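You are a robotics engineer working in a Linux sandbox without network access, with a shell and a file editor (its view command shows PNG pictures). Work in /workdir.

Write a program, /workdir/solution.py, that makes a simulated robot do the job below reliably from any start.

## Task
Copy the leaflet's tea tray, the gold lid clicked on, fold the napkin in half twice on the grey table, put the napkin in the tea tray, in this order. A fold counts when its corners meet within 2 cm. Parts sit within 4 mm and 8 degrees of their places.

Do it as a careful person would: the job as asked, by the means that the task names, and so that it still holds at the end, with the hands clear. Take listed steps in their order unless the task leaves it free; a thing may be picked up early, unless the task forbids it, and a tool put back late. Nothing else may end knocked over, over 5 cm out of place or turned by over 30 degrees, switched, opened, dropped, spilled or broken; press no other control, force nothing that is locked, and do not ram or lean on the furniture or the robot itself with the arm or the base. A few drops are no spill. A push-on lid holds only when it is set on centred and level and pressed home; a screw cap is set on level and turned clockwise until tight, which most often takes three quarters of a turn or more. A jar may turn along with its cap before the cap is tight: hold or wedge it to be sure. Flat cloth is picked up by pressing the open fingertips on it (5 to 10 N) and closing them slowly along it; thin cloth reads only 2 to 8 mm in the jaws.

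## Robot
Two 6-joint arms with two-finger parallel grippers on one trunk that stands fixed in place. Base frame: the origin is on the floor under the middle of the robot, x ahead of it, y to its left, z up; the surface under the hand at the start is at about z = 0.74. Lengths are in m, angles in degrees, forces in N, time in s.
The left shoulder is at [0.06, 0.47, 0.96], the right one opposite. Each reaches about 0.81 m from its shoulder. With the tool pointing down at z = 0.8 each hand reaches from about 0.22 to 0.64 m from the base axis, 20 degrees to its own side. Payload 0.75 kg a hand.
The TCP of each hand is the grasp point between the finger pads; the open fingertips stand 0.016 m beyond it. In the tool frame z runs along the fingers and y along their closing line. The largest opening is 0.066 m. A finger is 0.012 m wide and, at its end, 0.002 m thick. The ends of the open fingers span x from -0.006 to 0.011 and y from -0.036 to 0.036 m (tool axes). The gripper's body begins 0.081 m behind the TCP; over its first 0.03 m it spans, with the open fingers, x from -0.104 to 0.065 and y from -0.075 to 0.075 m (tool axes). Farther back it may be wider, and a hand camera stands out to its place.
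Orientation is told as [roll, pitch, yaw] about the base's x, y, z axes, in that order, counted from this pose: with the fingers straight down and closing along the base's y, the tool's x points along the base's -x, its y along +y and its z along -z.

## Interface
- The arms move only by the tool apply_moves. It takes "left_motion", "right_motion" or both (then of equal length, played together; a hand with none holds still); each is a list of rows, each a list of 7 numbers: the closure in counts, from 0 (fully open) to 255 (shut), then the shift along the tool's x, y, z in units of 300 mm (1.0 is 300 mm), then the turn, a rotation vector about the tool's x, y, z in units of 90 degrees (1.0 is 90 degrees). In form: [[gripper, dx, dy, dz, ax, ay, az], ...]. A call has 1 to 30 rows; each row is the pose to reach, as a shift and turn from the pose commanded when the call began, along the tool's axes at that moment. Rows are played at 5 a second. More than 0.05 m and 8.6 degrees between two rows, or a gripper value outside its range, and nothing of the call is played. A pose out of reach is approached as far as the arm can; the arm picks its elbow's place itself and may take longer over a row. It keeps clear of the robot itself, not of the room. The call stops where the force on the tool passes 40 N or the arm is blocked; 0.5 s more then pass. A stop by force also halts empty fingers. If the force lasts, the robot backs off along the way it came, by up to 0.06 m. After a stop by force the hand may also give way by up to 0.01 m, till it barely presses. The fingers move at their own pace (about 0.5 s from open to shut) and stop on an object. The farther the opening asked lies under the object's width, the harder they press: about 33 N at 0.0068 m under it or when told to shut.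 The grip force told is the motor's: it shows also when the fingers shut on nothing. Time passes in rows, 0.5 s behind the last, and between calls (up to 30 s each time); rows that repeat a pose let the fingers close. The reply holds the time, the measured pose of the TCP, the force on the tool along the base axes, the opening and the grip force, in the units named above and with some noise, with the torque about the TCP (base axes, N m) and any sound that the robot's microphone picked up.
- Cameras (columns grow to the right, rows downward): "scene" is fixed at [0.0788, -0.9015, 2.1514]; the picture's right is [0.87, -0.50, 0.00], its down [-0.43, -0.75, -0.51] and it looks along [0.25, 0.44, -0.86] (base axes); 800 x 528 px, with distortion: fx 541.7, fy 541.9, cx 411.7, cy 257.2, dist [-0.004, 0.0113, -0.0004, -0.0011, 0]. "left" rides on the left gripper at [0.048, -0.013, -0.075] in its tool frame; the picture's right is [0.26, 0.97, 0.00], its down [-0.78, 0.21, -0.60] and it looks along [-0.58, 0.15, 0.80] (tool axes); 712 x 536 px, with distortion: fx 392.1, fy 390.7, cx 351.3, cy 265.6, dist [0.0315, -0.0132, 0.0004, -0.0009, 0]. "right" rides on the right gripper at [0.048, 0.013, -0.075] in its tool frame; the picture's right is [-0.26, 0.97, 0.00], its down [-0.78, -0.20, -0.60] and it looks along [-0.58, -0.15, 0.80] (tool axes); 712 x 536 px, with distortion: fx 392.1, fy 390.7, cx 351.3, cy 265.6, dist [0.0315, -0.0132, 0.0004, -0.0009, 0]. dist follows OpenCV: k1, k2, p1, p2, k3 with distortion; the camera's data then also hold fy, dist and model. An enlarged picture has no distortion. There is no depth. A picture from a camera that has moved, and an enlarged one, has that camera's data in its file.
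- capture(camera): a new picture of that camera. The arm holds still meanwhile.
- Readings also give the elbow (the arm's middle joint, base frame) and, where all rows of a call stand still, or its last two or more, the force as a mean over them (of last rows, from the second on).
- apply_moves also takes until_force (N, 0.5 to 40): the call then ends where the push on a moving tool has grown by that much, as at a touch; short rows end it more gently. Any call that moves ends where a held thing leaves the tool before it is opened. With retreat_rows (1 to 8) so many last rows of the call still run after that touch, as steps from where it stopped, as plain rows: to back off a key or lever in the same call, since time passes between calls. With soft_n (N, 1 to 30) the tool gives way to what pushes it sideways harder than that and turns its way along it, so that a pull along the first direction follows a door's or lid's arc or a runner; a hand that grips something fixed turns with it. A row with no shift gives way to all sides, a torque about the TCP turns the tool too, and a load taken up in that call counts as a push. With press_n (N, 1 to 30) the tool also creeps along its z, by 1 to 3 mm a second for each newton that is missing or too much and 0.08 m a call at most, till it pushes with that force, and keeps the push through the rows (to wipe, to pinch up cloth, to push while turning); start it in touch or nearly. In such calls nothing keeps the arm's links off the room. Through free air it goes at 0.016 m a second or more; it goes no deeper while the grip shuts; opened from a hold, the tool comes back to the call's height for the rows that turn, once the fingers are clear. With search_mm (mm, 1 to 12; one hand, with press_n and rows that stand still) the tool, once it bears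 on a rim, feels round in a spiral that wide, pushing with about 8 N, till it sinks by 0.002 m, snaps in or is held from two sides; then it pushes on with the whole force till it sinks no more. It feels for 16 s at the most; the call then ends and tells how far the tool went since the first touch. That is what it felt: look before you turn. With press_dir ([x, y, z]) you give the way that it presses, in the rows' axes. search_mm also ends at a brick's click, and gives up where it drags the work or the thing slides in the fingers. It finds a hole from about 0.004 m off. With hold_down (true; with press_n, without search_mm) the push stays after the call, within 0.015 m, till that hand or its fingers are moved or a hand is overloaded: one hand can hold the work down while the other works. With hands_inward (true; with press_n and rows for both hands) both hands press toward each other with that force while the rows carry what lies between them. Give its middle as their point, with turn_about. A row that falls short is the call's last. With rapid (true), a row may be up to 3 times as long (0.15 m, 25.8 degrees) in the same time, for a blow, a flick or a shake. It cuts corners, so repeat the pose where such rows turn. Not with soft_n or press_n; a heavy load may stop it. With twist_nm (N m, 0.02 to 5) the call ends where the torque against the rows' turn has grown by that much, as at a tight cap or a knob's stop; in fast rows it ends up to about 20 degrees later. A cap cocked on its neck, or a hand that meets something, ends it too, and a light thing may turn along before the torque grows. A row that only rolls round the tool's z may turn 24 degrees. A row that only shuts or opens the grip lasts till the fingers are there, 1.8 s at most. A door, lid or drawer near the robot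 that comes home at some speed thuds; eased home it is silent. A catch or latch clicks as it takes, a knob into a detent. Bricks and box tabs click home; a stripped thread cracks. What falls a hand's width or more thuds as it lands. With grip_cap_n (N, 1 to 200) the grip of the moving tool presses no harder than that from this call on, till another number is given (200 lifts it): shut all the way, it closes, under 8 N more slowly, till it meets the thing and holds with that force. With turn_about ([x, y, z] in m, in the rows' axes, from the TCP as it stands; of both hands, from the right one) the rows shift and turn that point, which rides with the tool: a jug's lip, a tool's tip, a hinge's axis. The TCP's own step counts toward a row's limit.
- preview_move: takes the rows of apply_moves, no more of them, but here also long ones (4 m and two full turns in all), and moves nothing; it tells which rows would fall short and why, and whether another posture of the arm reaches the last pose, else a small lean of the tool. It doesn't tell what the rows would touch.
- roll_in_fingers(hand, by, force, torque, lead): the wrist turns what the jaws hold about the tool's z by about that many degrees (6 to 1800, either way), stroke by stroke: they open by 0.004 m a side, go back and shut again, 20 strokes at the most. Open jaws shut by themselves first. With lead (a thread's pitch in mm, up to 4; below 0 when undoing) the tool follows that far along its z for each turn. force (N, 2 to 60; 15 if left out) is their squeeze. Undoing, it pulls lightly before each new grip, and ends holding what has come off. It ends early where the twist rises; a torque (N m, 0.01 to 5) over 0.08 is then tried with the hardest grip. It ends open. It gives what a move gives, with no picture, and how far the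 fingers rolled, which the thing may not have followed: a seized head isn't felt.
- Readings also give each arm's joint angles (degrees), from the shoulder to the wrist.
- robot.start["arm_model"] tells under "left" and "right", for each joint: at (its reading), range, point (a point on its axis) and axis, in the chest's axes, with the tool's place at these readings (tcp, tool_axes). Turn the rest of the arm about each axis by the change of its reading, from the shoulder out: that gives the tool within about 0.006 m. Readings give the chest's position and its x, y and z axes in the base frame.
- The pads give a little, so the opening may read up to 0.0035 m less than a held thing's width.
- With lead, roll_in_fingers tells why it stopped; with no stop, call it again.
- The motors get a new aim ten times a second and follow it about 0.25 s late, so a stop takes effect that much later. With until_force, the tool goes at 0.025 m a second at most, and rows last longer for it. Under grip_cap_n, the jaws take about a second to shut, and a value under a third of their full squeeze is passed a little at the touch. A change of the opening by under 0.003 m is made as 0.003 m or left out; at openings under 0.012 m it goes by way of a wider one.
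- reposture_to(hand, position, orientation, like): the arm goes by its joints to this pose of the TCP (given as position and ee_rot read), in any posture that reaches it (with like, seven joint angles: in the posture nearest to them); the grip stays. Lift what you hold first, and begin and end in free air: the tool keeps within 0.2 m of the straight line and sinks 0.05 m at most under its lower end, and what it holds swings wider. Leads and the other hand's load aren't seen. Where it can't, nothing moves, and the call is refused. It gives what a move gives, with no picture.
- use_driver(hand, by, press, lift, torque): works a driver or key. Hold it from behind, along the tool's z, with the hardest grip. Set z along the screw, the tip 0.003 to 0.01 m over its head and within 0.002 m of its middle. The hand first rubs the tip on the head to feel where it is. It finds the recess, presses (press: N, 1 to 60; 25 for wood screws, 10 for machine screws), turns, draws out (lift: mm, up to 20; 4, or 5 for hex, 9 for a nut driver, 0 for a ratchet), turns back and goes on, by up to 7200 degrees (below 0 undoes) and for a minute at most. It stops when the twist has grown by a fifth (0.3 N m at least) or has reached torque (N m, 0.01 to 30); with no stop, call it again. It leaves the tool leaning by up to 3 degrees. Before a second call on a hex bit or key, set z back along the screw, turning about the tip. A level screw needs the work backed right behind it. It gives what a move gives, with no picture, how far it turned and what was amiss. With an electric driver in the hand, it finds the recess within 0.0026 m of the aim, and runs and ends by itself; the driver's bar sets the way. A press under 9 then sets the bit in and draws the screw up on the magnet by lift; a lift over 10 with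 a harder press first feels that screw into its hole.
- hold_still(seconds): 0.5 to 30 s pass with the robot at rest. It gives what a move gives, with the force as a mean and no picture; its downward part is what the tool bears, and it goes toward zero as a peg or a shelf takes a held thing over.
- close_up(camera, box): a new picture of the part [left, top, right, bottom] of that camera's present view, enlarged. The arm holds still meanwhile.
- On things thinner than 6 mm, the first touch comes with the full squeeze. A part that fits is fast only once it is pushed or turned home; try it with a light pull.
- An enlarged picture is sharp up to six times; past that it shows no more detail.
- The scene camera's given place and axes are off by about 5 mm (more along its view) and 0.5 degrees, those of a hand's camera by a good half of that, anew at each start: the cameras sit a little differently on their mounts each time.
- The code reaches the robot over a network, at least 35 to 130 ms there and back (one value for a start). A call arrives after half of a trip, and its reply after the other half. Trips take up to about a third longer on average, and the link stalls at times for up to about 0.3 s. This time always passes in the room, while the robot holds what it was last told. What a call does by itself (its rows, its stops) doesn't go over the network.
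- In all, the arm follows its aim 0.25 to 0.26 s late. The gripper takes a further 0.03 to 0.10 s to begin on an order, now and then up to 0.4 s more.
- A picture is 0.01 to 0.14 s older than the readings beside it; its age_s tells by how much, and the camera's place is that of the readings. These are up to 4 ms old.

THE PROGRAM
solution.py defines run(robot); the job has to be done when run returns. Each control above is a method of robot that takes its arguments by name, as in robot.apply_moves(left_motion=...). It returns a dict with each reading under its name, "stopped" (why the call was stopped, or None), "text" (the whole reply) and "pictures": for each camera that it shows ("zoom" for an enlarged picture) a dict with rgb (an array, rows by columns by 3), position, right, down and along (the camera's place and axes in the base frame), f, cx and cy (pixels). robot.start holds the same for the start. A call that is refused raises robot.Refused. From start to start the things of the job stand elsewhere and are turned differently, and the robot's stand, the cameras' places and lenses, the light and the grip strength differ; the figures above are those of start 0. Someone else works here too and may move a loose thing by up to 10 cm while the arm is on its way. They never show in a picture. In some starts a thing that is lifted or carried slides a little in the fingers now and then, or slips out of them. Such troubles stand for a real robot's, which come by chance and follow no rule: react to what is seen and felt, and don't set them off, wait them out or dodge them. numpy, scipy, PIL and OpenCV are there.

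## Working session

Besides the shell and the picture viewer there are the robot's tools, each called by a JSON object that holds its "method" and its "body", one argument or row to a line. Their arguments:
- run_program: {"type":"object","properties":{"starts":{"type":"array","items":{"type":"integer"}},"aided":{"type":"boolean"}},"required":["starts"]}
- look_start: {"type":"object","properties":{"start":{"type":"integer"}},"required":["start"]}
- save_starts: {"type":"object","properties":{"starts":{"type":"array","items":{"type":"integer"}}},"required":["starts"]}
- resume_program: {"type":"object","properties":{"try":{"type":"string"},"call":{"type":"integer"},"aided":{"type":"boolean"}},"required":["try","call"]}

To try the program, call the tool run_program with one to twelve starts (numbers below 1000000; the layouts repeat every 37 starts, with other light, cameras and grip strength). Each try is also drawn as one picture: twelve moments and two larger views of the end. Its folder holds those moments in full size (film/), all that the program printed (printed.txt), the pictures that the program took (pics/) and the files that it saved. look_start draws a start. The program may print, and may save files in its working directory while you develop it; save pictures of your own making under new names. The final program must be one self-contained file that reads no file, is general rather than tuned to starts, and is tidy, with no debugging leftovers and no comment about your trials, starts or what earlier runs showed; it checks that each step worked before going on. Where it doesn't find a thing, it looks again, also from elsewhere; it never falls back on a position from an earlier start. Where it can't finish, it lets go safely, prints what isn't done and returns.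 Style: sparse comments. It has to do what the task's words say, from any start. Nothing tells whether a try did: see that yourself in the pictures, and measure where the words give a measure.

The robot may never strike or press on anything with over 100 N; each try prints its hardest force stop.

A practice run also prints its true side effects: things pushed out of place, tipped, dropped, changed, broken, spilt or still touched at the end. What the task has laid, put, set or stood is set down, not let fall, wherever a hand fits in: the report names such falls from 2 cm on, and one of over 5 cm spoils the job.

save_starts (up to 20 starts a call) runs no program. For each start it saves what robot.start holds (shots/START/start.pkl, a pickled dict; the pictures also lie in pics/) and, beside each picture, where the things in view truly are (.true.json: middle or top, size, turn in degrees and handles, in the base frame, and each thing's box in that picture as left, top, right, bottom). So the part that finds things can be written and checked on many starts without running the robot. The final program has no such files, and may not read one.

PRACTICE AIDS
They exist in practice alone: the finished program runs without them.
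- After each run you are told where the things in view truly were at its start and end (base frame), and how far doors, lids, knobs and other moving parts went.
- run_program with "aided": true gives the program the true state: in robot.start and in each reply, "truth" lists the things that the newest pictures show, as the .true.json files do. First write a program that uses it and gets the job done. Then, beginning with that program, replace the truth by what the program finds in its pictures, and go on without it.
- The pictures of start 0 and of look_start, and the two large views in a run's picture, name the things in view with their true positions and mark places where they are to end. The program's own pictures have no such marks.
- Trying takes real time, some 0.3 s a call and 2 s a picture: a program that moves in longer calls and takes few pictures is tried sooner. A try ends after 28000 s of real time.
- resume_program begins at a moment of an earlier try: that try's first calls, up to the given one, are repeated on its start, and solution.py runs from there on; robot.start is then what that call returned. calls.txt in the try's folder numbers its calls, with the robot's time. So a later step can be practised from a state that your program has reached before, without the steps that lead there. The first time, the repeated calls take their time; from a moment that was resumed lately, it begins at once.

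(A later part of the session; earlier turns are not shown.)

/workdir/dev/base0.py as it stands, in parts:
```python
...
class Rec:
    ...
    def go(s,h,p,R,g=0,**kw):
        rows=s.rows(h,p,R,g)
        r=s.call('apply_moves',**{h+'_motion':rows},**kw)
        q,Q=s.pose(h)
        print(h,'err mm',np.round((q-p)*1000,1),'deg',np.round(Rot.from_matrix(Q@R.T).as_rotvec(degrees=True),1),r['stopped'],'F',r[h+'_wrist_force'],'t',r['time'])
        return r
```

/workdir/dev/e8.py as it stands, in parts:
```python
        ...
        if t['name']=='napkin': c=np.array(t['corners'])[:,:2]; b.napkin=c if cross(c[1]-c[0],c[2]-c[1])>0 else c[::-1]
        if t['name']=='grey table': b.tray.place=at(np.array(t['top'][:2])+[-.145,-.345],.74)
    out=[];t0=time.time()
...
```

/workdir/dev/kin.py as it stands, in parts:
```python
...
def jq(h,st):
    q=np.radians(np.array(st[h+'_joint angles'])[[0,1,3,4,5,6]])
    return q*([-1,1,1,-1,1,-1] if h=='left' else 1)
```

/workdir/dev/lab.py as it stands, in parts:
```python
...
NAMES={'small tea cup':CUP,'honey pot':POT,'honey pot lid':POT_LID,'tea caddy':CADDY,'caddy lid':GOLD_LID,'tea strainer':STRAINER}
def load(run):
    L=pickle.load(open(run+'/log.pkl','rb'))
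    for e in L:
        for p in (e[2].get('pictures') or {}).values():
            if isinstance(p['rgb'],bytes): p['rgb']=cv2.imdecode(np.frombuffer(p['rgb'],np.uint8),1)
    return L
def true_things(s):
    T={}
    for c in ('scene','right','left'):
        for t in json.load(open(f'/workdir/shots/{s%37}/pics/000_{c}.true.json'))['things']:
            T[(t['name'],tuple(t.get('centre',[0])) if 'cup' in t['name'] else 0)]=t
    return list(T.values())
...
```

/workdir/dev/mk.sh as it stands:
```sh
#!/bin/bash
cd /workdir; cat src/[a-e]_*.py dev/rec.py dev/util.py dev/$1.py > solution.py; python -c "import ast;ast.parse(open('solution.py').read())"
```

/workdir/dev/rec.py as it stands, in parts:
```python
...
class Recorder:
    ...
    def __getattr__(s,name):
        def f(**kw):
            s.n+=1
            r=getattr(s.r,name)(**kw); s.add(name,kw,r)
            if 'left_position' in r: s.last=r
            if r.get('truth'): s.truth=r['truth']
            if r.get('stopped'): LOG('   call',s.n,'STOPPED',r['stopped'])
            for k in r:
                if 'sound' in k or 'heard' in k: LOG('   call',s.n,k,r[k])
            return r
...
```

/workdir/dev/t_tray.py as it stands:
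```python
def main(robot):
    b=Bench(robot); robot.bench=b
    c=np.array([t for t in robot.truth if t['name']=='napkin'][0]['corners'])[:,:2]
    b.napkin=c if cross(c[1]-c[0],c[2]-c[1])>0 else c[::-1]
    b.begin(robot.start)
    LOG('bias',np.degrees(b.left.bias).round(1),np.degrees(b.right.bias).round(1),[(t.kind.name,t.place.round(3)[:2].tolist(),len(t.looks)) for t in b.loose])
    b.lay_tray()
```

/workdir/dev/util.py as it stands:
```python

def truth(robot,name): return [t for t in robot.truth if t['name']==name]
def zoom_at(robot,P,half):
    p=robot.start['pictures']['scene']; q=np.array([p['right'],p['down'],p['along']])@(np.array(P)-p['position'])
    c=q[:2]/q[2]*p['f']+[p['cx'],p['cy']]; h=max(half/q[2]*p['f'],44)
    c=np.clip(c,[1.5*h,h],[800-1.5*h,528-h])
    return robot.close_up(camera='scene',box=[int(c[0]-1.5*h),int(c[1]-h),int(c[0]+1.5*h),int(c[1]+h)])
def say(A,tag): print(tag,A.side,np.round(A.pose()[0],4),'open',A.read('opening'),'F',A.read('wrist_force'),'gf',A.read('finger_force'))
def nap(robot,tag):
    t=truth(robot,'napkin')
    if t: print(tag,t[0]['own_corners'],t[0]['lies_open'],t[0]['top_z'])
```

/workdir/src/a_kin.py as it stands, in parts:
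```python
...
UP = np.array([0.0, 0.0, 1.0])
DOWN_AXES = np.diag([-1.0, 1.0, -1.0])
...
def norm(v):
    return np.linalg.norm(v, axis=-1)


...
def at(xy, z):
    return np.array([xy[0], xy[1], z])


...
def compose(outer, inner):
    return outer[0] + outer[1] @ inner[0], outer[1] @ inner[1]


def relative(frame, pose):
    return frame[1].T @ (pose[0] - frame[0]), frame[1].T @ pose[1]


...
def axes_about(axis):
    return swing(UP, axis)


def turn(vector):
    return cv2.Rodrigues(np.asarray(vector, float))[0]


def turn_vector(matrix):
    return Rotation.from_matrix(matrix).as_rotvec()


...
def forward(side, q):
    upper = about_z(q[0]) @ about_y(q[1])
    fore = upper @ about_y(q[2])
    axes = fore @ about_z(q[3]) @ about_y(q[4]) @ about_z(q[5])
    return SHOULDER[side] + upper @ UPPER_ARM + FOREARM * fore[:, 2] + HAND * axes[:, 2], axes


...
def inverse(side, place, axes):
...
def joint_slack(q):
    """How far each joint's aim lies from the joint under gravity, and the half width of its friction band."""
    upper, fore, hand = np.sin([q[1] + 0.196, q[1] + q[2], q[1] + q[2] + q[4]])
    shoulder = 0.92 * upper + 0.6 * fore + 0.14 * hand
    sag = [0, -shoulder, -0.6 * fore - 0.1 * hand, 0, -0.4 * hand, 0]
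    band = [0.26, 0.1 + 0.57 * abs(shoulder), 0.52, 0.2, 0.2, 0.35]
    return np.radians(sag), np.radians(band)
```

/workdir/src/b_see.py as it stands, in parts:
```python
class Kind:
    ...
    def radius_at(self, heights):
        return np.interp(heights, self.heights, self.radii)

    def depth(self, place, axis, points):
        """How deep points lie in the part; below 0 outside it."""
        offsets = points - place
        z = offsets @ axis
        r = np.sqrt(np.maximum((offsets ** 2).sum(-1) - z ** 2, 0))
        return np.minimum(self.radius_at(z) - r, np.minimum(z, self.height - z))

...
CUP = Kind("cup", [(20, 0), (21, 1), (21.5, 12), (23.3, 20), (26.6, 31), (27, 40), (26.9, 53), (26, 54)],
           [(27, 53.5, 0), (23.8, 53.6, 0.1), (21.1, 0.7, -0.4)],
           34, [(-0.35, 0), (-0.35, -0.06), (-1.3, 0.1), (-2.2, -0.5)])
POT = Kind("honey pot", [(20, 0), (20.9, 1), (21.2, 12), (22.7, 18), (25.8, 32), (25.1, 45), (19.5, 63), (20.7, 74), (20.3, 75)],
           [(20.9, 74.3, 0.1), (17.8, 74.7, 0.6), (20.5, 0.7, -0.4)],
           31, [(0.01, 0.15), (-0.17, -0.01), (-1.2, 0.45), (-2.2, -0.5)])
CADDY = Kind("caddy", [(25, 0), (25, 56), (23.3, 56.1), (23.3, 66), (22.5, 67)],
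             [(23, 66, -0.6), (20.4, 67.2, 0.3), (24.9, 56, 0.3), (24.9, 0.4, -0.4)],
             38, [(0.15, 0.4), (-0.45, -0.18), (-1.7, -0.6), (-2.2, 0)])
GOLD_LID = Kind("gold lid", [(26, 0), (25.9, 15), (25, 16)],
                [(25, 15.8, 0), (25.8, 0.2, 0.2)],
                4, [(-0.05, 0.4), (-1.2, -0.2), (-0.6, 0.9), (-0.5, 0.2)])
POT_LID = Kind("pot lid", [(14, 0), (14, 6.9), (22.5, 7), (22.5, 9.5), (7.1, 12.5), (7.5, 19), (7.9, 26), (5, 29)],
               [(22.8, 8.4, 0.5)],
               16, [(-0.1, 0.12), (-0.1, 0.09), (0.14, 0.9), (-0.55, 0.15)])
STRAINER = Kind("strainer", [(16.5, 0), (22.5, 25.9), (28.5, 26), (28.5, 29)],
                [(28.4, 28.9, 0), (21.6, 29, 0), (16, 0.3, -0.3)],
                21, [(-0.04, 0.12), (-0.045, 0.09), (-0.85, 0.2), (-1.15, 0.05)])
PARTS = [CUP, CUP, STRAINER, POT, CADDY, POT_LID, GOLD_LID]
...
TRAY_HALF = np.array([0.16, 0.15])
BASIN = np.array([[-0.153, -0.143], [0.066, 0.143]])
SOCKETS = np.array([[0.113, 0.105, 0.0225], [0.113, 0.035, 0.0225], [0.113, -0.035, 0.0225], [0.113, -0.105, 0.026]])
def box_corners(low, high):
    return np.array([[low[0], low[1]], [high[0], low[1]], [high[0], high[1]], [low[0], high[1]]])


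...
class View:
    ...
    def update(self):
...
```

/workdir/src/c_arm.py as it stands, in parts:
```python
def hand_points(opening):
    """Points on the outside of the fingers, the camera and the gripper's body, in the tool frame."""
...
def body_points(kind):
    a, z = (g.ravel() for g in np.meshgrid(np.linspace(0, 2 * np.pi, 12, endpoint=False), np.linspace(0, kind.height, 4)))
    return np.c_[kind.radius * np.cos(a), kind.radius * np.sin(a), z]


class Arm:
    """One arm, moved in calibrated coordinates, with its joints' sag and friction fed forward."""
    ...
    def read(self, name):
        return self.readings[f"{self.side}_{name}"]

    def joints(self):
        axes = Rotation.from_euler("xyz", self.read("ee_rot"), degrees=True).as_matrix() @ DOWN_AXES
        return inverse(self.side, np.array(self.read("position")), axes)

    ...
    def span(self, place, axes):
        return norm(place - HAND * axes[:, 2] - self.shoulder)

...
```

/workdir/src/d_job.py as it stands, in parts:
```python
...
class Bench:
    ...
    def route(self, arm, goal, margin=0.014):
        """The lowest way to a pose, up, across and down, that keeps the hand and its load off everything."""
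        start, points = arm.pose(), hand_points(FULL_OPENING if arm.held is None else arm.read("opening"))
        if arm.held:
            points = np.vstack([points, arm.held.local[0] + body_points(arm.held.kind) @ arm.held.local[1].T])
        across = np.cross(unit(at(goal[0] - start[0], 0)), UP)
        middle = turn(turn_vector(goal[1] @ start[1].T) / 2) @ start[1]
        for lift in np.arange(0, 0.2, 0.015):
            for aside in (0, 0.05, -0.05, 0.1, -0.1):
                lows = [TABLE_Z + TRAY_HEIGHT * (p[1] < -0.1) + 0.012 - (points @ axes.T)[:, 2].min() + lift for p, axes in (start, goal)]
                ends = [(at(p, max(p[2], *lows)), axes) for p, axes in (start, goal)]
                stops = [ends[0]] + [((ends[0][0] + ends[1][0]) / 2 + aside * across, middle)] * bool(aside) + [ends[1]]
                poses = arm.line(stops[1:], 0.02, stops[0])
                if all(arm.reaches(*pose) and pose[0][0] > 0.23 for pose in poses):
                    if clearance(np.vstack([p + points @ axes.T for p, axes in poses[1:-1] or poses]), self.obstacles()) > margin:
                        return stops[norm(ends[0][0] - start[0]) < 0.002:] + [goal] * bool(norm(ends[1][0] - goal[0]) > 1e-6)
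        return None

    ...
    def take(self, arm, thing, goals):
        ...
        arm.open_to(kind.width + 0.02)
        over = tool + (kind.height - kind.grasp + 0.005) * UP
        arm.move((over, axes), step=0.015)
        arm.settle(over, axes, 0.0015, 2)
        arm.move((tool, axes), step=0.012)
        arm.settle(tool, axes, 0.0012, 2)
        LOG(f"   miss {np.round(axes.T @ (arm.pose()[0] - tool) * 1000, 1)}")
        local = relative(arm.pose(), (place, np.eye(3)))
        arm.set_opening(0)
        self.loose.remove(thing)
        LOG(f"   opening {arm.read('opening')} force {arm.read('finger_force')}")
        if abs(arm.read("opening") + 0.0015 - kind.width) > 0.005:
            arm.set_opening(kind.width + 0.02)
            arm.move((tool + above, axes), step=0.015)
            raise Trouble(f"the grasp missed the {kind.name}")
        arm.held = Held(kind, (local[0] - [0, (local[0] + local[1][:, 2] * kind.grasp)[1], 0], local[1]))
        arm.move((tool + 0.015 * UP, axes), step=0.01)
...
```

```bash
cd /workdir && sed -i 's/stops\[norm(ends\[0\]\[0\] - start\[0\]) < 0.002:\]/stops[int(norm(ends[0][0] - start[0]) < 0.002):]/' src/d_job.py && cat > dev/mock.py <<'EOF'
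class Mock:
    class Refused(Exception): pass
    COL={CUP:((165,205,180),(70,88,78)),POT:((225,225,220),(75,72,68)),CADDY:((170,50,45),(62,51,38)),GOLD_LID:((150,120,45),(180,145,62)),POT_LID:((225,225,222),(232,232,230)),STRAINER:((172,168,170),(120,118,121))}
    def __init__(s,n,hook=None):
        d=pickle.load(open(f'/workdir/shots/{n}/start.pkl','rb')); s.rng=np.random.default_rng(n); s.t=0; s.hook=hook; s.n=0
        s.arm={h:Arm(None,d,h) for h in('left','right')}; s.q={h:a.joints() for h,a in s.arm.items()}; s.cmd={h:forward(h,q+joint_slack(q)[0]) for h,q in s.q.items()}
        s.bias={h:s.rng.normal(size=6)*np.radians([.3,.3,.3,1.5,1.5,1.5]) for h in s.q}; s.op={h:.066 for h in s.q}; s.held={h:None for h in s.q}; s.parts=[]
        for t in true_things(n):
            if t['name'] in NAMES: s.parts.append([NAMES[t['name']],at(t['centre'],.74),np.eye(3)])
            if t['name']=='napkin': s.nap=np.array(t['corners'])
            if t['name']=='grey table': s.table=np.array(t['top']); s.tray=at(s.table[:2]+[-.145,-.345],.74)
        if len(s.parts)<7: s.parts.append([next(k for k in PARTS if sum(p[0] is k for p in s.parts)<PARTS.count(k)),np.array([.55,.42,.74]),np.eye(3)])
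        s.truth=[dict(name='napkin',corners=s.nap.tolist())]
        s.start=dict(s.reply(),pictures={h:s.pic(h) for h in s.q},truth=s.truth)
    def tool(s,h): return forward(h,s.q[h]+s.bias[h])
    def reply(s,stopped=None):
        r=dict(stopped=stopped,text='',time=s.t)
        for h,q in s.q.items():
            p,R=forward(h,q); r.update({h+'_position':p.round(4).tolist(),h+'_ee_rot':Rotation.from_matrix(R@DOWN_AXES).as_euler('xyz',degrees=True).round(1).tolist(),h+'_opening':s.op[h],h+'_finger_force':0,h+'_wrist_force':[0,0,0],h+'_joint angles':[0]*7})
        return r
    def floor(s,P):
        k,p,R=P; z=.74; o=p[:2]-s.tray[:2]
        if np.all(abs(o)<TRAY_HALF):
            z=.746 if (np.all(o>BASIN[0]) and np.all(o<BASIN[1])) or min(norm(SOCKETS[:,:2]-o))<.003 else .758
        for Q in s.parts:
            if Q is not P and norm((Q[1]-p)[:2])<.02 and Q[1][2]<p[2]: z=max(z,Q[1][2]+{STRAINER:.028,POT_LID:.068,GOLD_LID:.056}.get(k,.05))
        return z-(body_points(k)@R.T)[:,2].min()
    def go(s,h,pose):
        if s.arm[h].span(*pose)>.6065: print('MOCK out of reach',h,s.n)
        a=inverse(h,*pose); sag,band=joint_slack(s.q[h]); s.q[h]=np.clip(s.q[h],a-sag-band,a-sag+band); s.cmd[h]=pose
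        if s.held[h]:
            P,loc=s.held[h]; P[1:]=compose(s.tool(h),loc); dz=s.floor(P)-P[1][2]
            if dz>0: p,R=forward(h,s.q[h]); s.q[h]=inverse(h,p+dz*UP,R); P[1:]=compose(s.tool(h),loc)
        t=s.tool(h); pts=t[0]+hand_points(s.op[h])@t[1].T
        if pts[:,2].min()<.733: print('MOCK table hit',h,s.n)
        for P in s.parts:
            if not(s.held[h] and s.held[h][0] is P) and P[0].depth(P[1],P[2][:,2],pts).max()>.0015: print('MOCK hit',P[0].name,h,s.n)
    def drop(s,h):
        P=s.held[h][0]; s.held[h]=None; P[2]=axes_about(P[2][:,2]*(abs(P[2][2,2])>.9)*[0,0,1]+P[2][:,2]*[1,1,0]*(abs(P[2][2,2])<=.9)) if 0 else P[2]; P[1][2]=s.floor(P)
    def grip(s,h,g):
        want=.066*(1-g/255); t=s.tool(h)
        if s.held[h]:
            if want>s.op[h]+.002: s.drop(h); s.op[h]=want
            return
        for w in np.arange(s.op[h],want,-.0005):
            pts=t[0]+np.array([(.003,w/2*sg,z) for sg in(1,-1) for z in np.arange(0,.0151,.001)])@t[1].T
            for P in s.parts:
                if P[0].depth(P[1],P[2][:,2],pts).max()>0:
                    loc=relative(t,(P[1],P[2])); c=relative(t,(P[1]+P[2][:,2]*P[0].height/2,P[2]))[0][1]; loc[0][1]-=c; s.held[h]=(P,loc); s.op[h]=w-2*abs(c); return
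        s.op[h]=want
    def apply_moves(s,**kw):
        s.n+=1; stop=None
        for h in s.q:
            rows=kw.get(h+'_motion')
            if rows is None: continue
            assert 1<=len(rows)<=30; base=s.cmd[h]; last=base
            for r in rows:
                assert len(r)==7 and all(type(x) in(float,int) for x in r),r
                pose=compose(base,(np.array(r[1:4])*.3,turn(np.array(r[4:])*np.pi/2))); d=relative(last,pose); last=pose
                if norm(d[0])>.05 or norm(turn_vector(d[1]))>np.radians(8.6): raise s.Refused('row too far')
                s.go(h,pose); s.grip(h,r[0])
                stop=s.hook and s.hook(s,h)
                if stop: break
            s.t+=len(rows)*.2+.6
        return s.reply(stop)
    def reposture_to(s,hand,position,orientation,like):
        s.go(hand,(np.array(position),Rotation.from_euler('xyz',orientation,degrees=True).as_matrix()@DOWN_AXES)); s.t+=1; return s.reply()
    def hold_still(s,seconds): s.t+=seconds; return s.reply()
    def pic(s,h):
        t=s.tool(h); eye,A=compose(t,s.arm[h].camera); im=np.zeros((536,712,3),np.uint8); im[:]=(190,170,160)
        def poly(P,c):
            L=(np.array(P)-eye)@A; out=[]
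            for a,b in zip(L,np.roll(L,-1,0)):
                if a[2]>.01: out.append(a)
                if (a[2]>.01)!=(b[2]>.01): out.append(a+(b-a)*(.01-a[2])/(b[2]-a[2]))
            if len(out)>2: L=np.array(out); cv2.fillPoly(im,[np.round((L[:,:2]/L[:,2:]*392+[351,265])*16).astype(np.int32)],tuple(map(float,c)),cv2.LINE_AA,4)
        box=lambda c,lo,hi,z:np.c_[box_corners(lo,hi)+c[:2],[z]*4]
        a=np.linspace(0,2*np.pi,40,endpoint=False); C=np.c_[np.cos(a),np.sin(a),0*a]
        poly(box(s.table,(-.34,-.59),(.34,.59),.74),(145,150,150)); poly(s.nap,(225,130,60))
        for z in np.arange(.74,.7581,.003): poly(box(s.tray,-TRAY_HALF,TRAY_HALF,z),(235,200,120))
        poly(box(s.tray,*BASIN,.758),(190,150,80))
        for x,y,r in SOCKETS: poly(s.tray+[x,y,.018]+r*C,(170,130,70))
        L=[]
        for k,p,R in s.parts:
            for z in np.r_[np.arange(0,k.height,.001),k.height]:
                if p[2]+z<.758 and abs(p[1]-s.tray[1])<.15 and p[0]>s.tray[0]+.07: continue
                c=np.array(s.COL[k][0])*(1 if z>k.height-.0015 or k is POT_LID else .85)
                if k is CADDY and z>.056: c=(170,170,160)
                L.append((-abs((eye-p)@R[:,2]-z)-10*(eye[2]-p[2]),p+(C*k.radius_at(z)+z*UP)@R.T,c))
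            if (eye-p)@R[:,2]>k.height and k is not POT_LID: L.append((-abs((eye-p)@R[:,2]-k.height)+1e-4-10*(eye[2]-p[2]),p+(C*(k.rings[1][0] if k is not GOLD_LID else .025)+k.height*UP)@R.T,s.COL[k][1]))
        for _,P,c in sorted(L,key=lambda l:l[0]): poly(P,c)
        F=np.array([[-1.23,-.1,15],[8.55,-.1,15],[8.55,2.27,15],[15.73,17.03,-20],[21,29,-40],[5,45,-60],[-28.2,7.4,-60]])/1000
        for sg in(1,-1): poly(t[0]+((F+[0,s.op[h]/2,0])*[1,sg,1])@t[1].T,(45,45,45))
        return dict(rgb=np.clip(cv2.GaussianBlur(im,(0,0),.7)+s.rng.normal(size=im.shape)*1.5,0,255).astype(np.uint8),f=392.,cx=351.,cy=265.)
    def capture(s,camera):
        s.n+=1; p=s.pic(camera); cv2.imwrite('/tmp/mock/%03d.jpg'%s.n,p['rgb'][:,:,::-1]); return dict(stopped=None,text='',pictures={camera:p})
EOF
mkdir -p /tmp/mock; cat > dev/m1.py <<'EOF'
exec(open('/workdir/dev/lab.py').read()); exec(open('/workdir/dev/mock.py').read()); exec(open('/workdir/dev/t_tray.py').read())
m=Mock(int(sys.argv[1])); t0=time.time()
def LOG(*a): print('[%d %.0f]'%(m.n,m.t),*a)
try: main(m)
finally: print([(k.name,((p-m.tray)*1000).round(1).tolist()) for k,p,R in m.parts],time.time()-t0)
EOF
python dev/m1.py 1 2>&1 | cut -c1-220 | (head -40; echo ...; tail -12)
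```

```text
[14 23] bias [ 0.1  0.6  0.8 -1.5  0.8  0.2] [-0.   0.2  0.3  0.5 -0.   0.3] [('pot lid', [0.336, 0.315], 2), ('cup', [0.292, 0.444], 2), ('caddy', [0.466, 0.293], 2), ('strainer', [0.647, 0.444], 2), ('gold lid', [0.454
[17 28]   take cup left lean 0 heading -6 off [-0.5 -1.7 -1.5]
[19 32]    miss [-0.  0. -0.]
[20 32]    opening 0.05379456276421627 force 0
[23 40]    held cup share 0.74 n 103 at [ 4.3 -0.  48.7] tilt [ 0.1 -0.6]
[24 42]    set down [ 0.  0. -5.] F [0, 0, 0]
[32 53]   take cup right lean 0 heading 57 off [-0.8 -0.5  0. ]
[34 57]    miss [0. 0. 0.]
[35 57]    opening 0.05367513249116184 force 0
[38 62]    held cup share 0.75 n 102 at [ 4.3 -0.  48.7] tilt [0.4 0.6]
[38 62]    tray (np.float64(0.91), 70, array([-0.1, -0.7, -0.1]))
[38 62]    over seat [-0.7  0.3 26.3]
[40 63]    held cup share 0.74 n 102 at [ 4.3 -0.  48.7] tilt [ 0.  -0.1]
[40 63]    tray (np.float64(0.92), 67, array([ 0.1,  0. , -0.2]))
[40 63]    over seat [-0.1  0.  17.2]
[41 66]    seated [ 0.  -0.   0.6] F [0, 0, 0]
[46 70]    after share 0.87 off [-0.   0.   0.2] tilt [ 0.6 -0. ]
[49 75]   take cup left lean 0 heading -4 off [-1.5 -0.5 -1.1]
[51 78]    miss [0. 0. 0.]
[52 79]    opening 0.05378920302395672 force 0
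[55 87]    held cup share 0.73 n 104 at [ 4.1 -0.1 48.6] tilt [ 0.2 -0.3]
[56 89]    set down [-0.2 -0.1 -3. ] F [0, 0, 0]
[64 101]   take cup right lean 0 heading 57 off [ 0.1  0.1 -0. ]
[66 104]    miss [-0.  0.  0.]
[67 105]    opening 0.05381037913714607 force 0
[70 112]    held cup share 0.73 n 102 at [ 4.   0.  48.8] tilt [0.1 0.4]
[70 112]    tray (np.float64(0.84), 60, array([-0.3, -0.7, -0.2]))
[70 112]    over seat [-0.   0.3 26.3]
[72 113]    held cup share 0.73 n 101 at [ 4.  -0.  48.8] tilt [-0.1  0.1]
[72 113]    tray (np.float64(0.88), 54, array([-0. , -0.1, -0.2]))
[72 113]    over seat [-0.1 -0.  17. ]
[73 115]    seated [ 0.1 -0.   0.7] F [0, 0, 0]
[78 120]    after share 0.85 off [0.  0.1 0.4] tilt [0.3 0.5]
[80 123]   take strainer left lean 5 heading -3 off [-0.8 -0.3 -0.5]
[82 126]    miss [ 0.  -0.1  0. ]
[83 127]    opening 0.05683809283594146 force 0
[86 133]    held strainer share 0.81 n 86 at [ 5.6 -0.2 36.3] tilt [-0.1  0.1]
[87 135]    set down [ 0.1  0.  -2.4] F [0, 0, 0]
[95 146]   take strainer right lean 0 heading 56 off [ 0.  -0.3  0.5]
[97 149]    miss [0.  0.3 0. ]
...
[222 333]    miss [ 0.  -0.1 -0. ]
[223 333]    opening 0.05188162679758174 force 0
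[226 341]    held gold lid share 0.87 n 59 at [ 3.8  0.2 20.4] tilt [0.  1.3]
[226 341]    tray (np.float64(0.89), 44, array([-1.3, -0.9, -0.7]))
[226 341]    over seat [ 1.   0.6 24.3]
[228 342]    held gold lid share 0.88 n 59 at [ 3.8  0.2 20.4] tilt [-0.1 -0. ]
[228 342]    tray (np.float64(0.88), 42, array([ 0.1,  0.1, -0.2]))
[228 342]    over seat [-0.   0.  16.1]
[229 344]    seated [ 0.  -0.2  1.9] F [0, 0, 0]
[230 347]    pressed [ 0.  -0.4  1.9] None | 
[235 353]    after share 0.75 off [-0.5  0.   3. ] tilt [-2.8  0.9]
[('cup', [113.4, 35.3, 6.1]), ('cup', [113.3, 105.4, 6.1]), ('honey pot', [113.8, -34.6, 6.3]), ('pot lid', [112.4, -35.4, 74.6]), ('caddy', [113.6, -104.9, 6.2]), ('strainer', [113.4, 105.6, 34.2]), ('gold lid', [113.7,
```

```bash
cd /workdir && dev/mk.sh t_tray
```

```text
(no output)
```

{"method": "run_program", "body": {
  "starts": [1,2,15],
  "aided": true
}}

```text
start 1: the program ran to its end; ended at 433 s after 313 calls; force stops 0; side effects: none; picture: runs/011_start1/film.png
truly, at the start (base frame, m): small tea cup middle [0.45, 0.443, 0.767], turned 89.0 degrees; small tea cup middle [0.293, 0.442, 0.767], turned -104.0 degrees; honey pot middle [0.683, 0.26, 0.777], turned -140.0 degrees; honey pot lid middle [0.335, 0.311, 0.754], turned 45.0 degrees; tea caddy middle [0.466, 0.29, 0.773], turned -171.0 degrees; tea strainer middle [0.65, 0.438, 0.754], turned -165.0 degrees; caddy lid middle [0.455, 0.526, 0.748], turned -155.0 degrees; napkin middle [0.441, 0.017, 0.74], its own corners [[0.267, 0.197, 0.741], [0.265, -0.146, 0.741], [0.606, -0.156, 0.741], [0.609, 0.188, 0.741]], 100% lying open; grey table top [0.535, 0.01, 0.74], turned -90.0 degrees; tea tray top [0.346, -0.335, 0.746],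 turned -90.0 degrees; tea tray middle [0.39, -0.335, 0.749], turned -90.0 degrees
truly, at the end (base frame, m): small tea cup middle [0.503, -0.23, 0.773], turned 5.0 degrees; small tea cup middle [0.503, -0.3, 0.773], turned -158.0 degrees; honey pot middle [0.503, -0.37, 0.783], turned 176.0 degrees; honey pot lid middle [0.503, -0.37, 0.827], turned -29.0 degrees; tea caddy middle [0.503, -0.44, 0.779], turned 149.0 degrees; tea strainer middle [0.503, -0.229, 0.788], turned 132.0 degrees; caddy lid middle [0.503, -0.44, 0.81], turned 30.0 degrees; napkin middle [0.422, 0.022, 0.741], its own corners [[0.251, 0.199, 0.741], [0.244, -0.132, 0.741], [0.581, -0.152, 0.741], [0.593, 0.185, 0.741]], 100% lying open; grey table top [0.535, 0.01, 0.74], turned -90.0 degrees; tea tray top [0.347, -0.335, 0.746], turned -90.0 degrees; tea tray middle [0.39, -0.335, 0.749], turned -90.0 degrees; tea tray leaflet middle [0.739, -0.223, 0.873], turned -95.0 degrees

start 2: the program ran to its end; ended at 426 s after 295 calls; force stops 0; side effects: none; picture: runs/011_start2/film.png
truly, at the start (base frame, m): small tea cup middle [0.376, 0.501, 0.767], turned -77.0 degrees; small tea cup middle [0.468, 0.392, 0.767], turned -79.0 degrees; honey pot middle [0.574, 0.545, 0.777], turned 7.0 degrees; honey pot lid middle [0.324, 0.42, 0.754], turned -87.0 degrees; tea caddy middle [0.556, 0.453, 0.773], turned -166.0 degrees; tea strainer middle [0.587, 0.344, 0.754], turned -97.0 degrees; caddy lid middle [0.474, 0.514, 0.748], turned 51.0 degrees; napkin middle [0.531, 0.079, 0.74], its own corners [[0.354, 0.256, 0.741], [0.358, -0.087, 0.741], [0.699, -0.091, 0.741], [0.696, 0.253, 0.741]], 100% lying open; grey table top [0.635, 0.06, 0.74], turned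 -90.0 degrees; tea tray top [0.447, -0.285, 0.746], turned -90.0 degrees
truly, at the end (base frame, m): small tea cup middle [0.603, -0.25, 0.773], turned -105.0 degrees; small tea cup middle [0.603, -0.18, 0.773], turned -151.0 degrees; honey pot middle [0.603, -0.32, 0.783], turned -39.0 degrees; honey pot lid middle [0.6, -0.32, 0.827], turned 141.0 degrees; tea caddy middle [0.603, -0.39, 0.779], turned 154.0 degrees; tea strainer middle [0.603, -0.181, 0.788], turned -136.0 degrees; caddy lid middle [0.603, -0.39, 0.81], turned 6.0 degrees; napkin middle [0.531, 0.079, 0.74], its own corners [[0.353, 0.254, 0.741], [0.359, -0.09, 0.741], [0.699, -0.091, 0.741], [0.695, 0.253, 0.741]], 100% lying open; tea tray top [0.447, -0.285, 0.746], turned -90.0 degrees; tea tray middle [0.49, -0.285, 0.749], turned -90.0 degrees; tea tray leaflet middle [0.847, -0.243, 0.873], turned -85.0 degrees

start 15: the program ran to its end; ended at 443 s after 300 calls; force stops 0; side effects: none; picture: runs/011_start15/film.png
truly, at the start (base frame, m): small tea cup middle [0.392, 0.23, 0.767], turned -96.0 degrees; small tea cup middle [0.29, 0.298, 0.767], turned 159.0 degrees; honey pot middle [0.406, 0.132, 0.777], turned 159.0 degrees; honey pot lid middle [0.604, 0.371, 0.754], turned -117.0 degrees; tea caddy middle [0.672, 0.124, 0.773], turned -24.0 degrees; tea strainer middle [0.711, 0.234, 0.754], turned 169.0 degrees; caddy lid middle [0.409, 0.405, 0.748], turned 97.0 degrees; napkin middle [0.464, -0.121, 0.74], its own corners [[0.282, 0.051, 0.741], [0.296, -0.292, 0.741], [0.637, -0.286, 0.741], [0.624, 0.057, 0.741]], 100% lying open; grey table top [0.585, -0.14, 0.74], turned -90.0 degrees; tea tray top [0.397, -0.485, 0.746], turned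 -90.0 degrees
truly, at the end (base frame, m): small tea cup middle [0.554, -0.38, 0.773], turned -165.0 degrees; small tea cup middle [0.553, -0.45, 0.773], turned 132.0 degrees; honey pot middle [0.554, -0.52, 0.783], turned 32.0 degrees; honey pot lid middle [0.553, -0.521, 0.827], turned 133.0 degrees; tea caddy middle [0.552, -0.591, 0.779], turned -155.0 degrees; tea strainer middle [0.554, -0.38, 0.789], turned 121.0 degrees; caddy lid middle [0.552, -0.591, 0.81], turned -52.0 degrees; napkin middle [0.461, -0.11, 0.741], its own corners [[0.285, 0.062, 0.742], [0.283, -0.268, 0.741], [0.625, -0.283, 0.741], [0.625, 0.06, 0.741]], 100% lying open; grey table top [0.585, -0.14, 0.74], turned -90.0 degrees; tea tray top [0.397, -0.485, 0.746], turned -90.0 degrees; tea tray middle [0.44, -0.485, 0.749], turned -90.0 degrees; tea tray leaflet middle [0.767, -0.383, 0.873], turned -95.0 degrees
```

```bash
cd /workdir; cut -c1-200 runs/011_start1/log.txt | grep -v "miss \[" | head -130; grep -h "STOPPED\|sound\|heard\|searched\|pressed" runs/011_start{2,15}/log.txt | cut -c1-250
```

```text
[14 24] bias [ 0.   0.   0.1 -4.6 -0.6 -1.6] [ 0.   0.3 -0.4 -0.2 -1.3  1.7] [('pot lid', [0.335, 0.305], 1), ('cup', [0.295, 0.438], 2), ('caddy', [0.466, 0.281], 2), ('honey pot', [0.683, 0.247], 1)
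[17 31]   take cup left lean 0 heading -5 off [-1.8 -4.3  0.4]
[20 37]    opening 0.0531 force 23.3
[23 45]    held cup share 0.84 n 101 at [ 3.1  0.2 48.4] tilt [-0.6 -0.4]
[24 47]    set down [-0.5  0.1 -3.1] F [-2.1, 2.0, 5.7]
[32 59]   take cup right lean 0 heading 58 off [16.2 11.2  0.6]
[34 61]   take cup right lean 5 heading 57 off [0.  0.  0.4]
[39 69]    opening 0.0525 force 23.3
[42 74]    held cup share 0.77 n 119 at [ 4.  -0.2 48.4] tilt [-0.5  0.1]
[42 74]    tray (np.float64(0.91), 69, array([ 0.1, -0.1, -0.7]))
[42 74]    over seat [-1.8  1.3 26.1]
[47 78]    held cup share 0.79 n 119 at [ 4.  -0.2 48.4] tilt [-0.9 -0.5]
[47 78]    tray (np.float64(0.9), 68, array([ 0.3, -0.2, -0.3]))
[47 78]    over seat [ 2.4  2.7 19.6]
[52 82]    held cup share 0.80 n 119 at [ 3.9 -0.2 48.4] tilt [-0.2 -0.2]
[52 82]    tray (np.float64(0.92), 66, array([-0.1, -0. ,  0.1]))
[52 82]    over seat [ 1.   1.3 15.6]
[57 87]    seated [0.4 0.2 0.7] F [-3.8, -2.6, 10.9]
[62 91]    after share 0.95 off [0.  0.3 0.9] tilt [0.2 0.1]
[65 96]   take cup left lean 0 heading -6 off [-0.5 -3.5  1.1]
[68 102]    opening 0.0528 force 22.7
[71 108]    held cup share 0.86 n 102 at [ 3.   0.1 48.7] tilt [-0.4 -0.3]
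[72 110]    set down [-0.4 -0.6 -2.7] F [-0.2, 1.0, 5.9]
[80 122]   take cup right lean 0 heading 58 off [-0.2  0.2  0.4]
[86 130]    opening 0.0522 force 23.6
[89 136]    held cup share 0.87 n 99 at [ 5.2  0.  51.2] tilt [0.3 0. ]
[89 136]    tray (np.float64(0.91), 52, array([-0.1, -0.6, -1. ]))
[89 136]    over seat [-1.6  1.  24.3]
[94 140]    held cup share 0.87 n 99 at [ 5.2  0.  51.2] tilt [ 0.1 -0.1]
[94 140]    tray (np.float64(0.91), 49, array([ 0.1, -0. ,  0.4]))
[94 140]    over seat [-0.2  1.4 16. ]
[96 141]    held cup share 0.87 n 99 at [ 5.2  0.  51.2] tilt [ 0.1 -0.2]
[96 141]    tray (np.float64(0.93), 47, array([-0. ,  0. , -0.2]))
[96 141]    over seat [ 0.   0.  14.9]
[97 143]    seated [0.4 0.  0.5] F [-3.9, -1.8, 11.9]
[102 148]    after share 0.96 off [-0.1  0.1  1. ] tilt [-0.4  0.1]
[104 152]   take strainer left lean 5 heading -3 off [-0.9 -1.8  0.5]
[111 160]    opening 0.0558 force 23.3
[114 166]    held strainer share 0.81 n 85 at [ 3.9  0.3 36.6] tilt [-0.2 -0. ]
[115 168]    set down [ 1.2 -1.4 -2.9] F [0.2, -0.3, 4.1]
[123 179]   take strainer right lean 0 heading 55 off [ 0.1 -0.   0.3]
[129 187]    opening 0.0555 force 22.4
[132 192]    held strainer share 0.89 n 86 at [ 3.5  0.3 35.4] tilt [0.9 0. ]
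[132 192]    tray None
[132 192]    over seat [-1.7  0.2 38.4]
[137 196]    held strainer share 0.90 n 86 at [ 3.6  0.3 35.4] tilt [-0.2 -0. ]
[137 196]    tray None
[137 196]    over seat [-0.3  1.  30.5]
[139 197]    held strainer share 0.89 n 86 at [ 3.5  0.3 35.4] tilt [-0.1 -0. ]
[139 197]    tray None
[139 197]    over seat [-0.   0.2 29.1]
[140 200]    seated [ 0.8  0.2 -0.2] F [-4.2, -2.2, 9.0]
[145 204]    after share 0.90 off [-0.1  0.6  0.9] tilt [-0.1  0.1]
[148 210]   take honey pot left lean 25 heading -18 off [-1.6 -0.3 -0.9]
[155 219]    opening 0.051 force 23.2
[158 225]    held honey pot share 0.47 n 145 at [19.8  0.9 43. ] tilt [-1.1 -1.2]
[159 227]    set down [ 0.6 -1.3 -2.2] F [-1.4, 1.0, 5.3]
[167 239]   take honey pot right lean 5 heading 54 off [ 0.5 -0.3 -0. ]
[173 247]    opening 0.0507 force 22.5
[176 254]    held honey pot share 0.61 n 120 at [ 7.  -0.1 45.7] tilt [0.  0.1]
[176 254]    tray (np.float64(0.9), 57, array([-0.8, -0.8, -0.7]))
[176 254]    over seat [-0.6  1.7 24.4]
[181 258]    held honey pot share 0.62 n 120 at [ 7.  -0.1 45.7] tilt [-0.1 -0. ]
[181 258]    tray (np.float64(0.89), 53, array([ 0.1,  0.1, -0. ]))
[181 258]    over seat [-0.5 -0.3 16.6]
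[182 260]    seated [-0.   0.2 -0.2] F [-3.4, -0.6, 9.5]
[187 266]    after share 0.56 off [-0.   0.3  0.9] tilt [0.1 0.2]
[189 268]   take caddy left lean 0 heading -24 off [-1.1 -0.1 -0.3]
[194 274]    opening 0.0489 force 22.7
[197 279]    held caddy share 0.73 n 104 at [ 4.1  0.2 53. ] tilt [ 0.1 -0.5]
[198 281]    set down [ 0.  -0.  -2.4] F [-1.5, 2.5, 7.0]
[206 293]   take caddy right lean 5 heading 57 off [-0.   0.5 -0.3]
[210 299]    opening 0.0483 force 22.8
[213 307]    held caddy share 0.80 n 105 at [ 8.   0.1 54.5] tilt [0.3 0.1]
[213 307]    tray (np.float64(0.95), 42, array([-1.4, -1.1, -0.4]))
[213 307]    over seat [ 0.2  1.9 24.3]
[218 311]    held caddy share 0.80 n 105 at [ 8.   0.  54.5] tilt [ 0.1 -0.1]
[218 311]    tray None
[218 311]    over seat [-1.4  0.9 15.4]
[223 314]    held caddy share 0.81 n 105 at [ 8.1  0.1 54.5] tilt [0.2 0.1]
[223 314]    tray None
[223 314]    over seat [-0.3  0.  14.5]
[224 316]    seated [-0.3  0.7 -0.2] F [-2.9, -0.4, 10.1]
[229 321]    after share 0.86 off [0.3 0.5 0.6] tilt [0.2 0.2]
[231 323]   take pot lid left lean 0 heading -30 off [-0.5 -0.6  0.4]
[235 329]    opening 0.0141 force 22.7
[238 333]    held pot lid share 0.93 n 33 at [ 3.1  0.4 30.6] tilt [-1.3  0.4]
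[239 335]    set down [ 0.3 -0.4 -1.8] F [-3.2, 5.8, 6.1]
[247 347]   take pot lid right lean 0 heading 57 off [0.3 0.3 0.2]
[251 352]    opening 0.0141 force 23.1
[254 359]    held pot lid share 0.85 n 33 at [ 3.7 -1.  30.7] tilt [-1.3  1.7]
[254 359]    tray (np.float64(0.83), 36, array([-0.9, -0.9, -0.7]))
[254 359]    over seat [ 1.4  0.3 20. ]
[259 363]    held pot lid share 0.87 n 32 at [ 3.6 -1.1 30.9] tilt [-0.9  0.3]
[259 363]    tray (np.float64(0.84), 34, array([-0.1,  0.1, -0.1]))
[259 363]    over seat [ 3.7  0.8 14.8]
[264 367]    held pot lid share 0.85 n 31 at [ 3.6 -1.1 31. ] tilt [-0.2  0.2]
[264 367]    tray (np.float64(0.84), 34, array([ 0.3, -0.2, -0. ]))
[264 367]    over seat [3.2 0.7 9.9]
[269 372]    seated [ 0.9  0.1 -0.1] F [-1.2, -1.0, 7.4]
[274 376]    after share 0.83 off [ 0.4 -0.2 -0.6] tilt [0.2 0.2]
[276 379]   take gold lid left lean 0 heading 8 off [-0.3 -0.9  0.8]
[279 384]    opening 0.0513 force 23.4
[282 390]    held gold lid share 0.88 n 55 at [ 3.1 -0.  18. ] tilt [ 0.6 -0.9]
[283 392]    set down [ 1.7  0.2 -1.9] F [0.7, 0.2, 4.7]
[291 404]   take gold lid right lean 0 heading 57 off [ 0.1 -0.1 -0.7]
[297 411]    opening 0.051 force 23.7
[300 419]    held gold lid share 0.84 n 58 at [ 5.   0.1 20.2] tilt [ 0.8 -0.7]
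[300 419]    tray (np.float64(0.89), 58, array([-1.5, -0.4, -0.4]))
[300 419]    over seat [ 1.6  1.2 24.2]
[305 423]    held gold lid share 0.86 n 58 at [ 5.1  0.2 20.2] tilt [-0.  -0.2]
[305 423]    tray (np.float64(0.9), 55, array([ 0.1,  0.2, -0.3]))
[305 423]    over seat [ 0.2  0.8 17.6]
[306 425]    call 306 heard snap
[306 425]    seated [1.2 0.4 0.9] F [-1.3, -0.8, 12.1]
[307 428]    pressed [  3.6  -1.5 -29. ] None | inger_force: 22.1
right_joint angles: [3.7, 32.9, 0.0, 95.5, -1.7, 51.1, 49.2]
right_elbow: [0.2719, -0.4559, 1.1799]
right joints allow a turn about the tool's z of: [120.0, -220.0]
chest position: [-0.0002, 0.0003, 0.96]
chest axes: [[1.0, 0.0, 0.0004], [0.0, 1.0, -0.0002], [-0.0004, 0.0002, 1.0]]
[313 433]    after share 0.79 off [-0.2 -0.5  0.2] tilt [ 0.2 -0.4]
[289 420]    call 289 heard snap
[289 420]    pressed [  3.    2.9 -15.4] None | 28.5
heard: snap
[294 437]    call 294 heard snap
[294 437]    pressed [  5.3  -3.2 -15.4] None | 26.6
heard: snap
```

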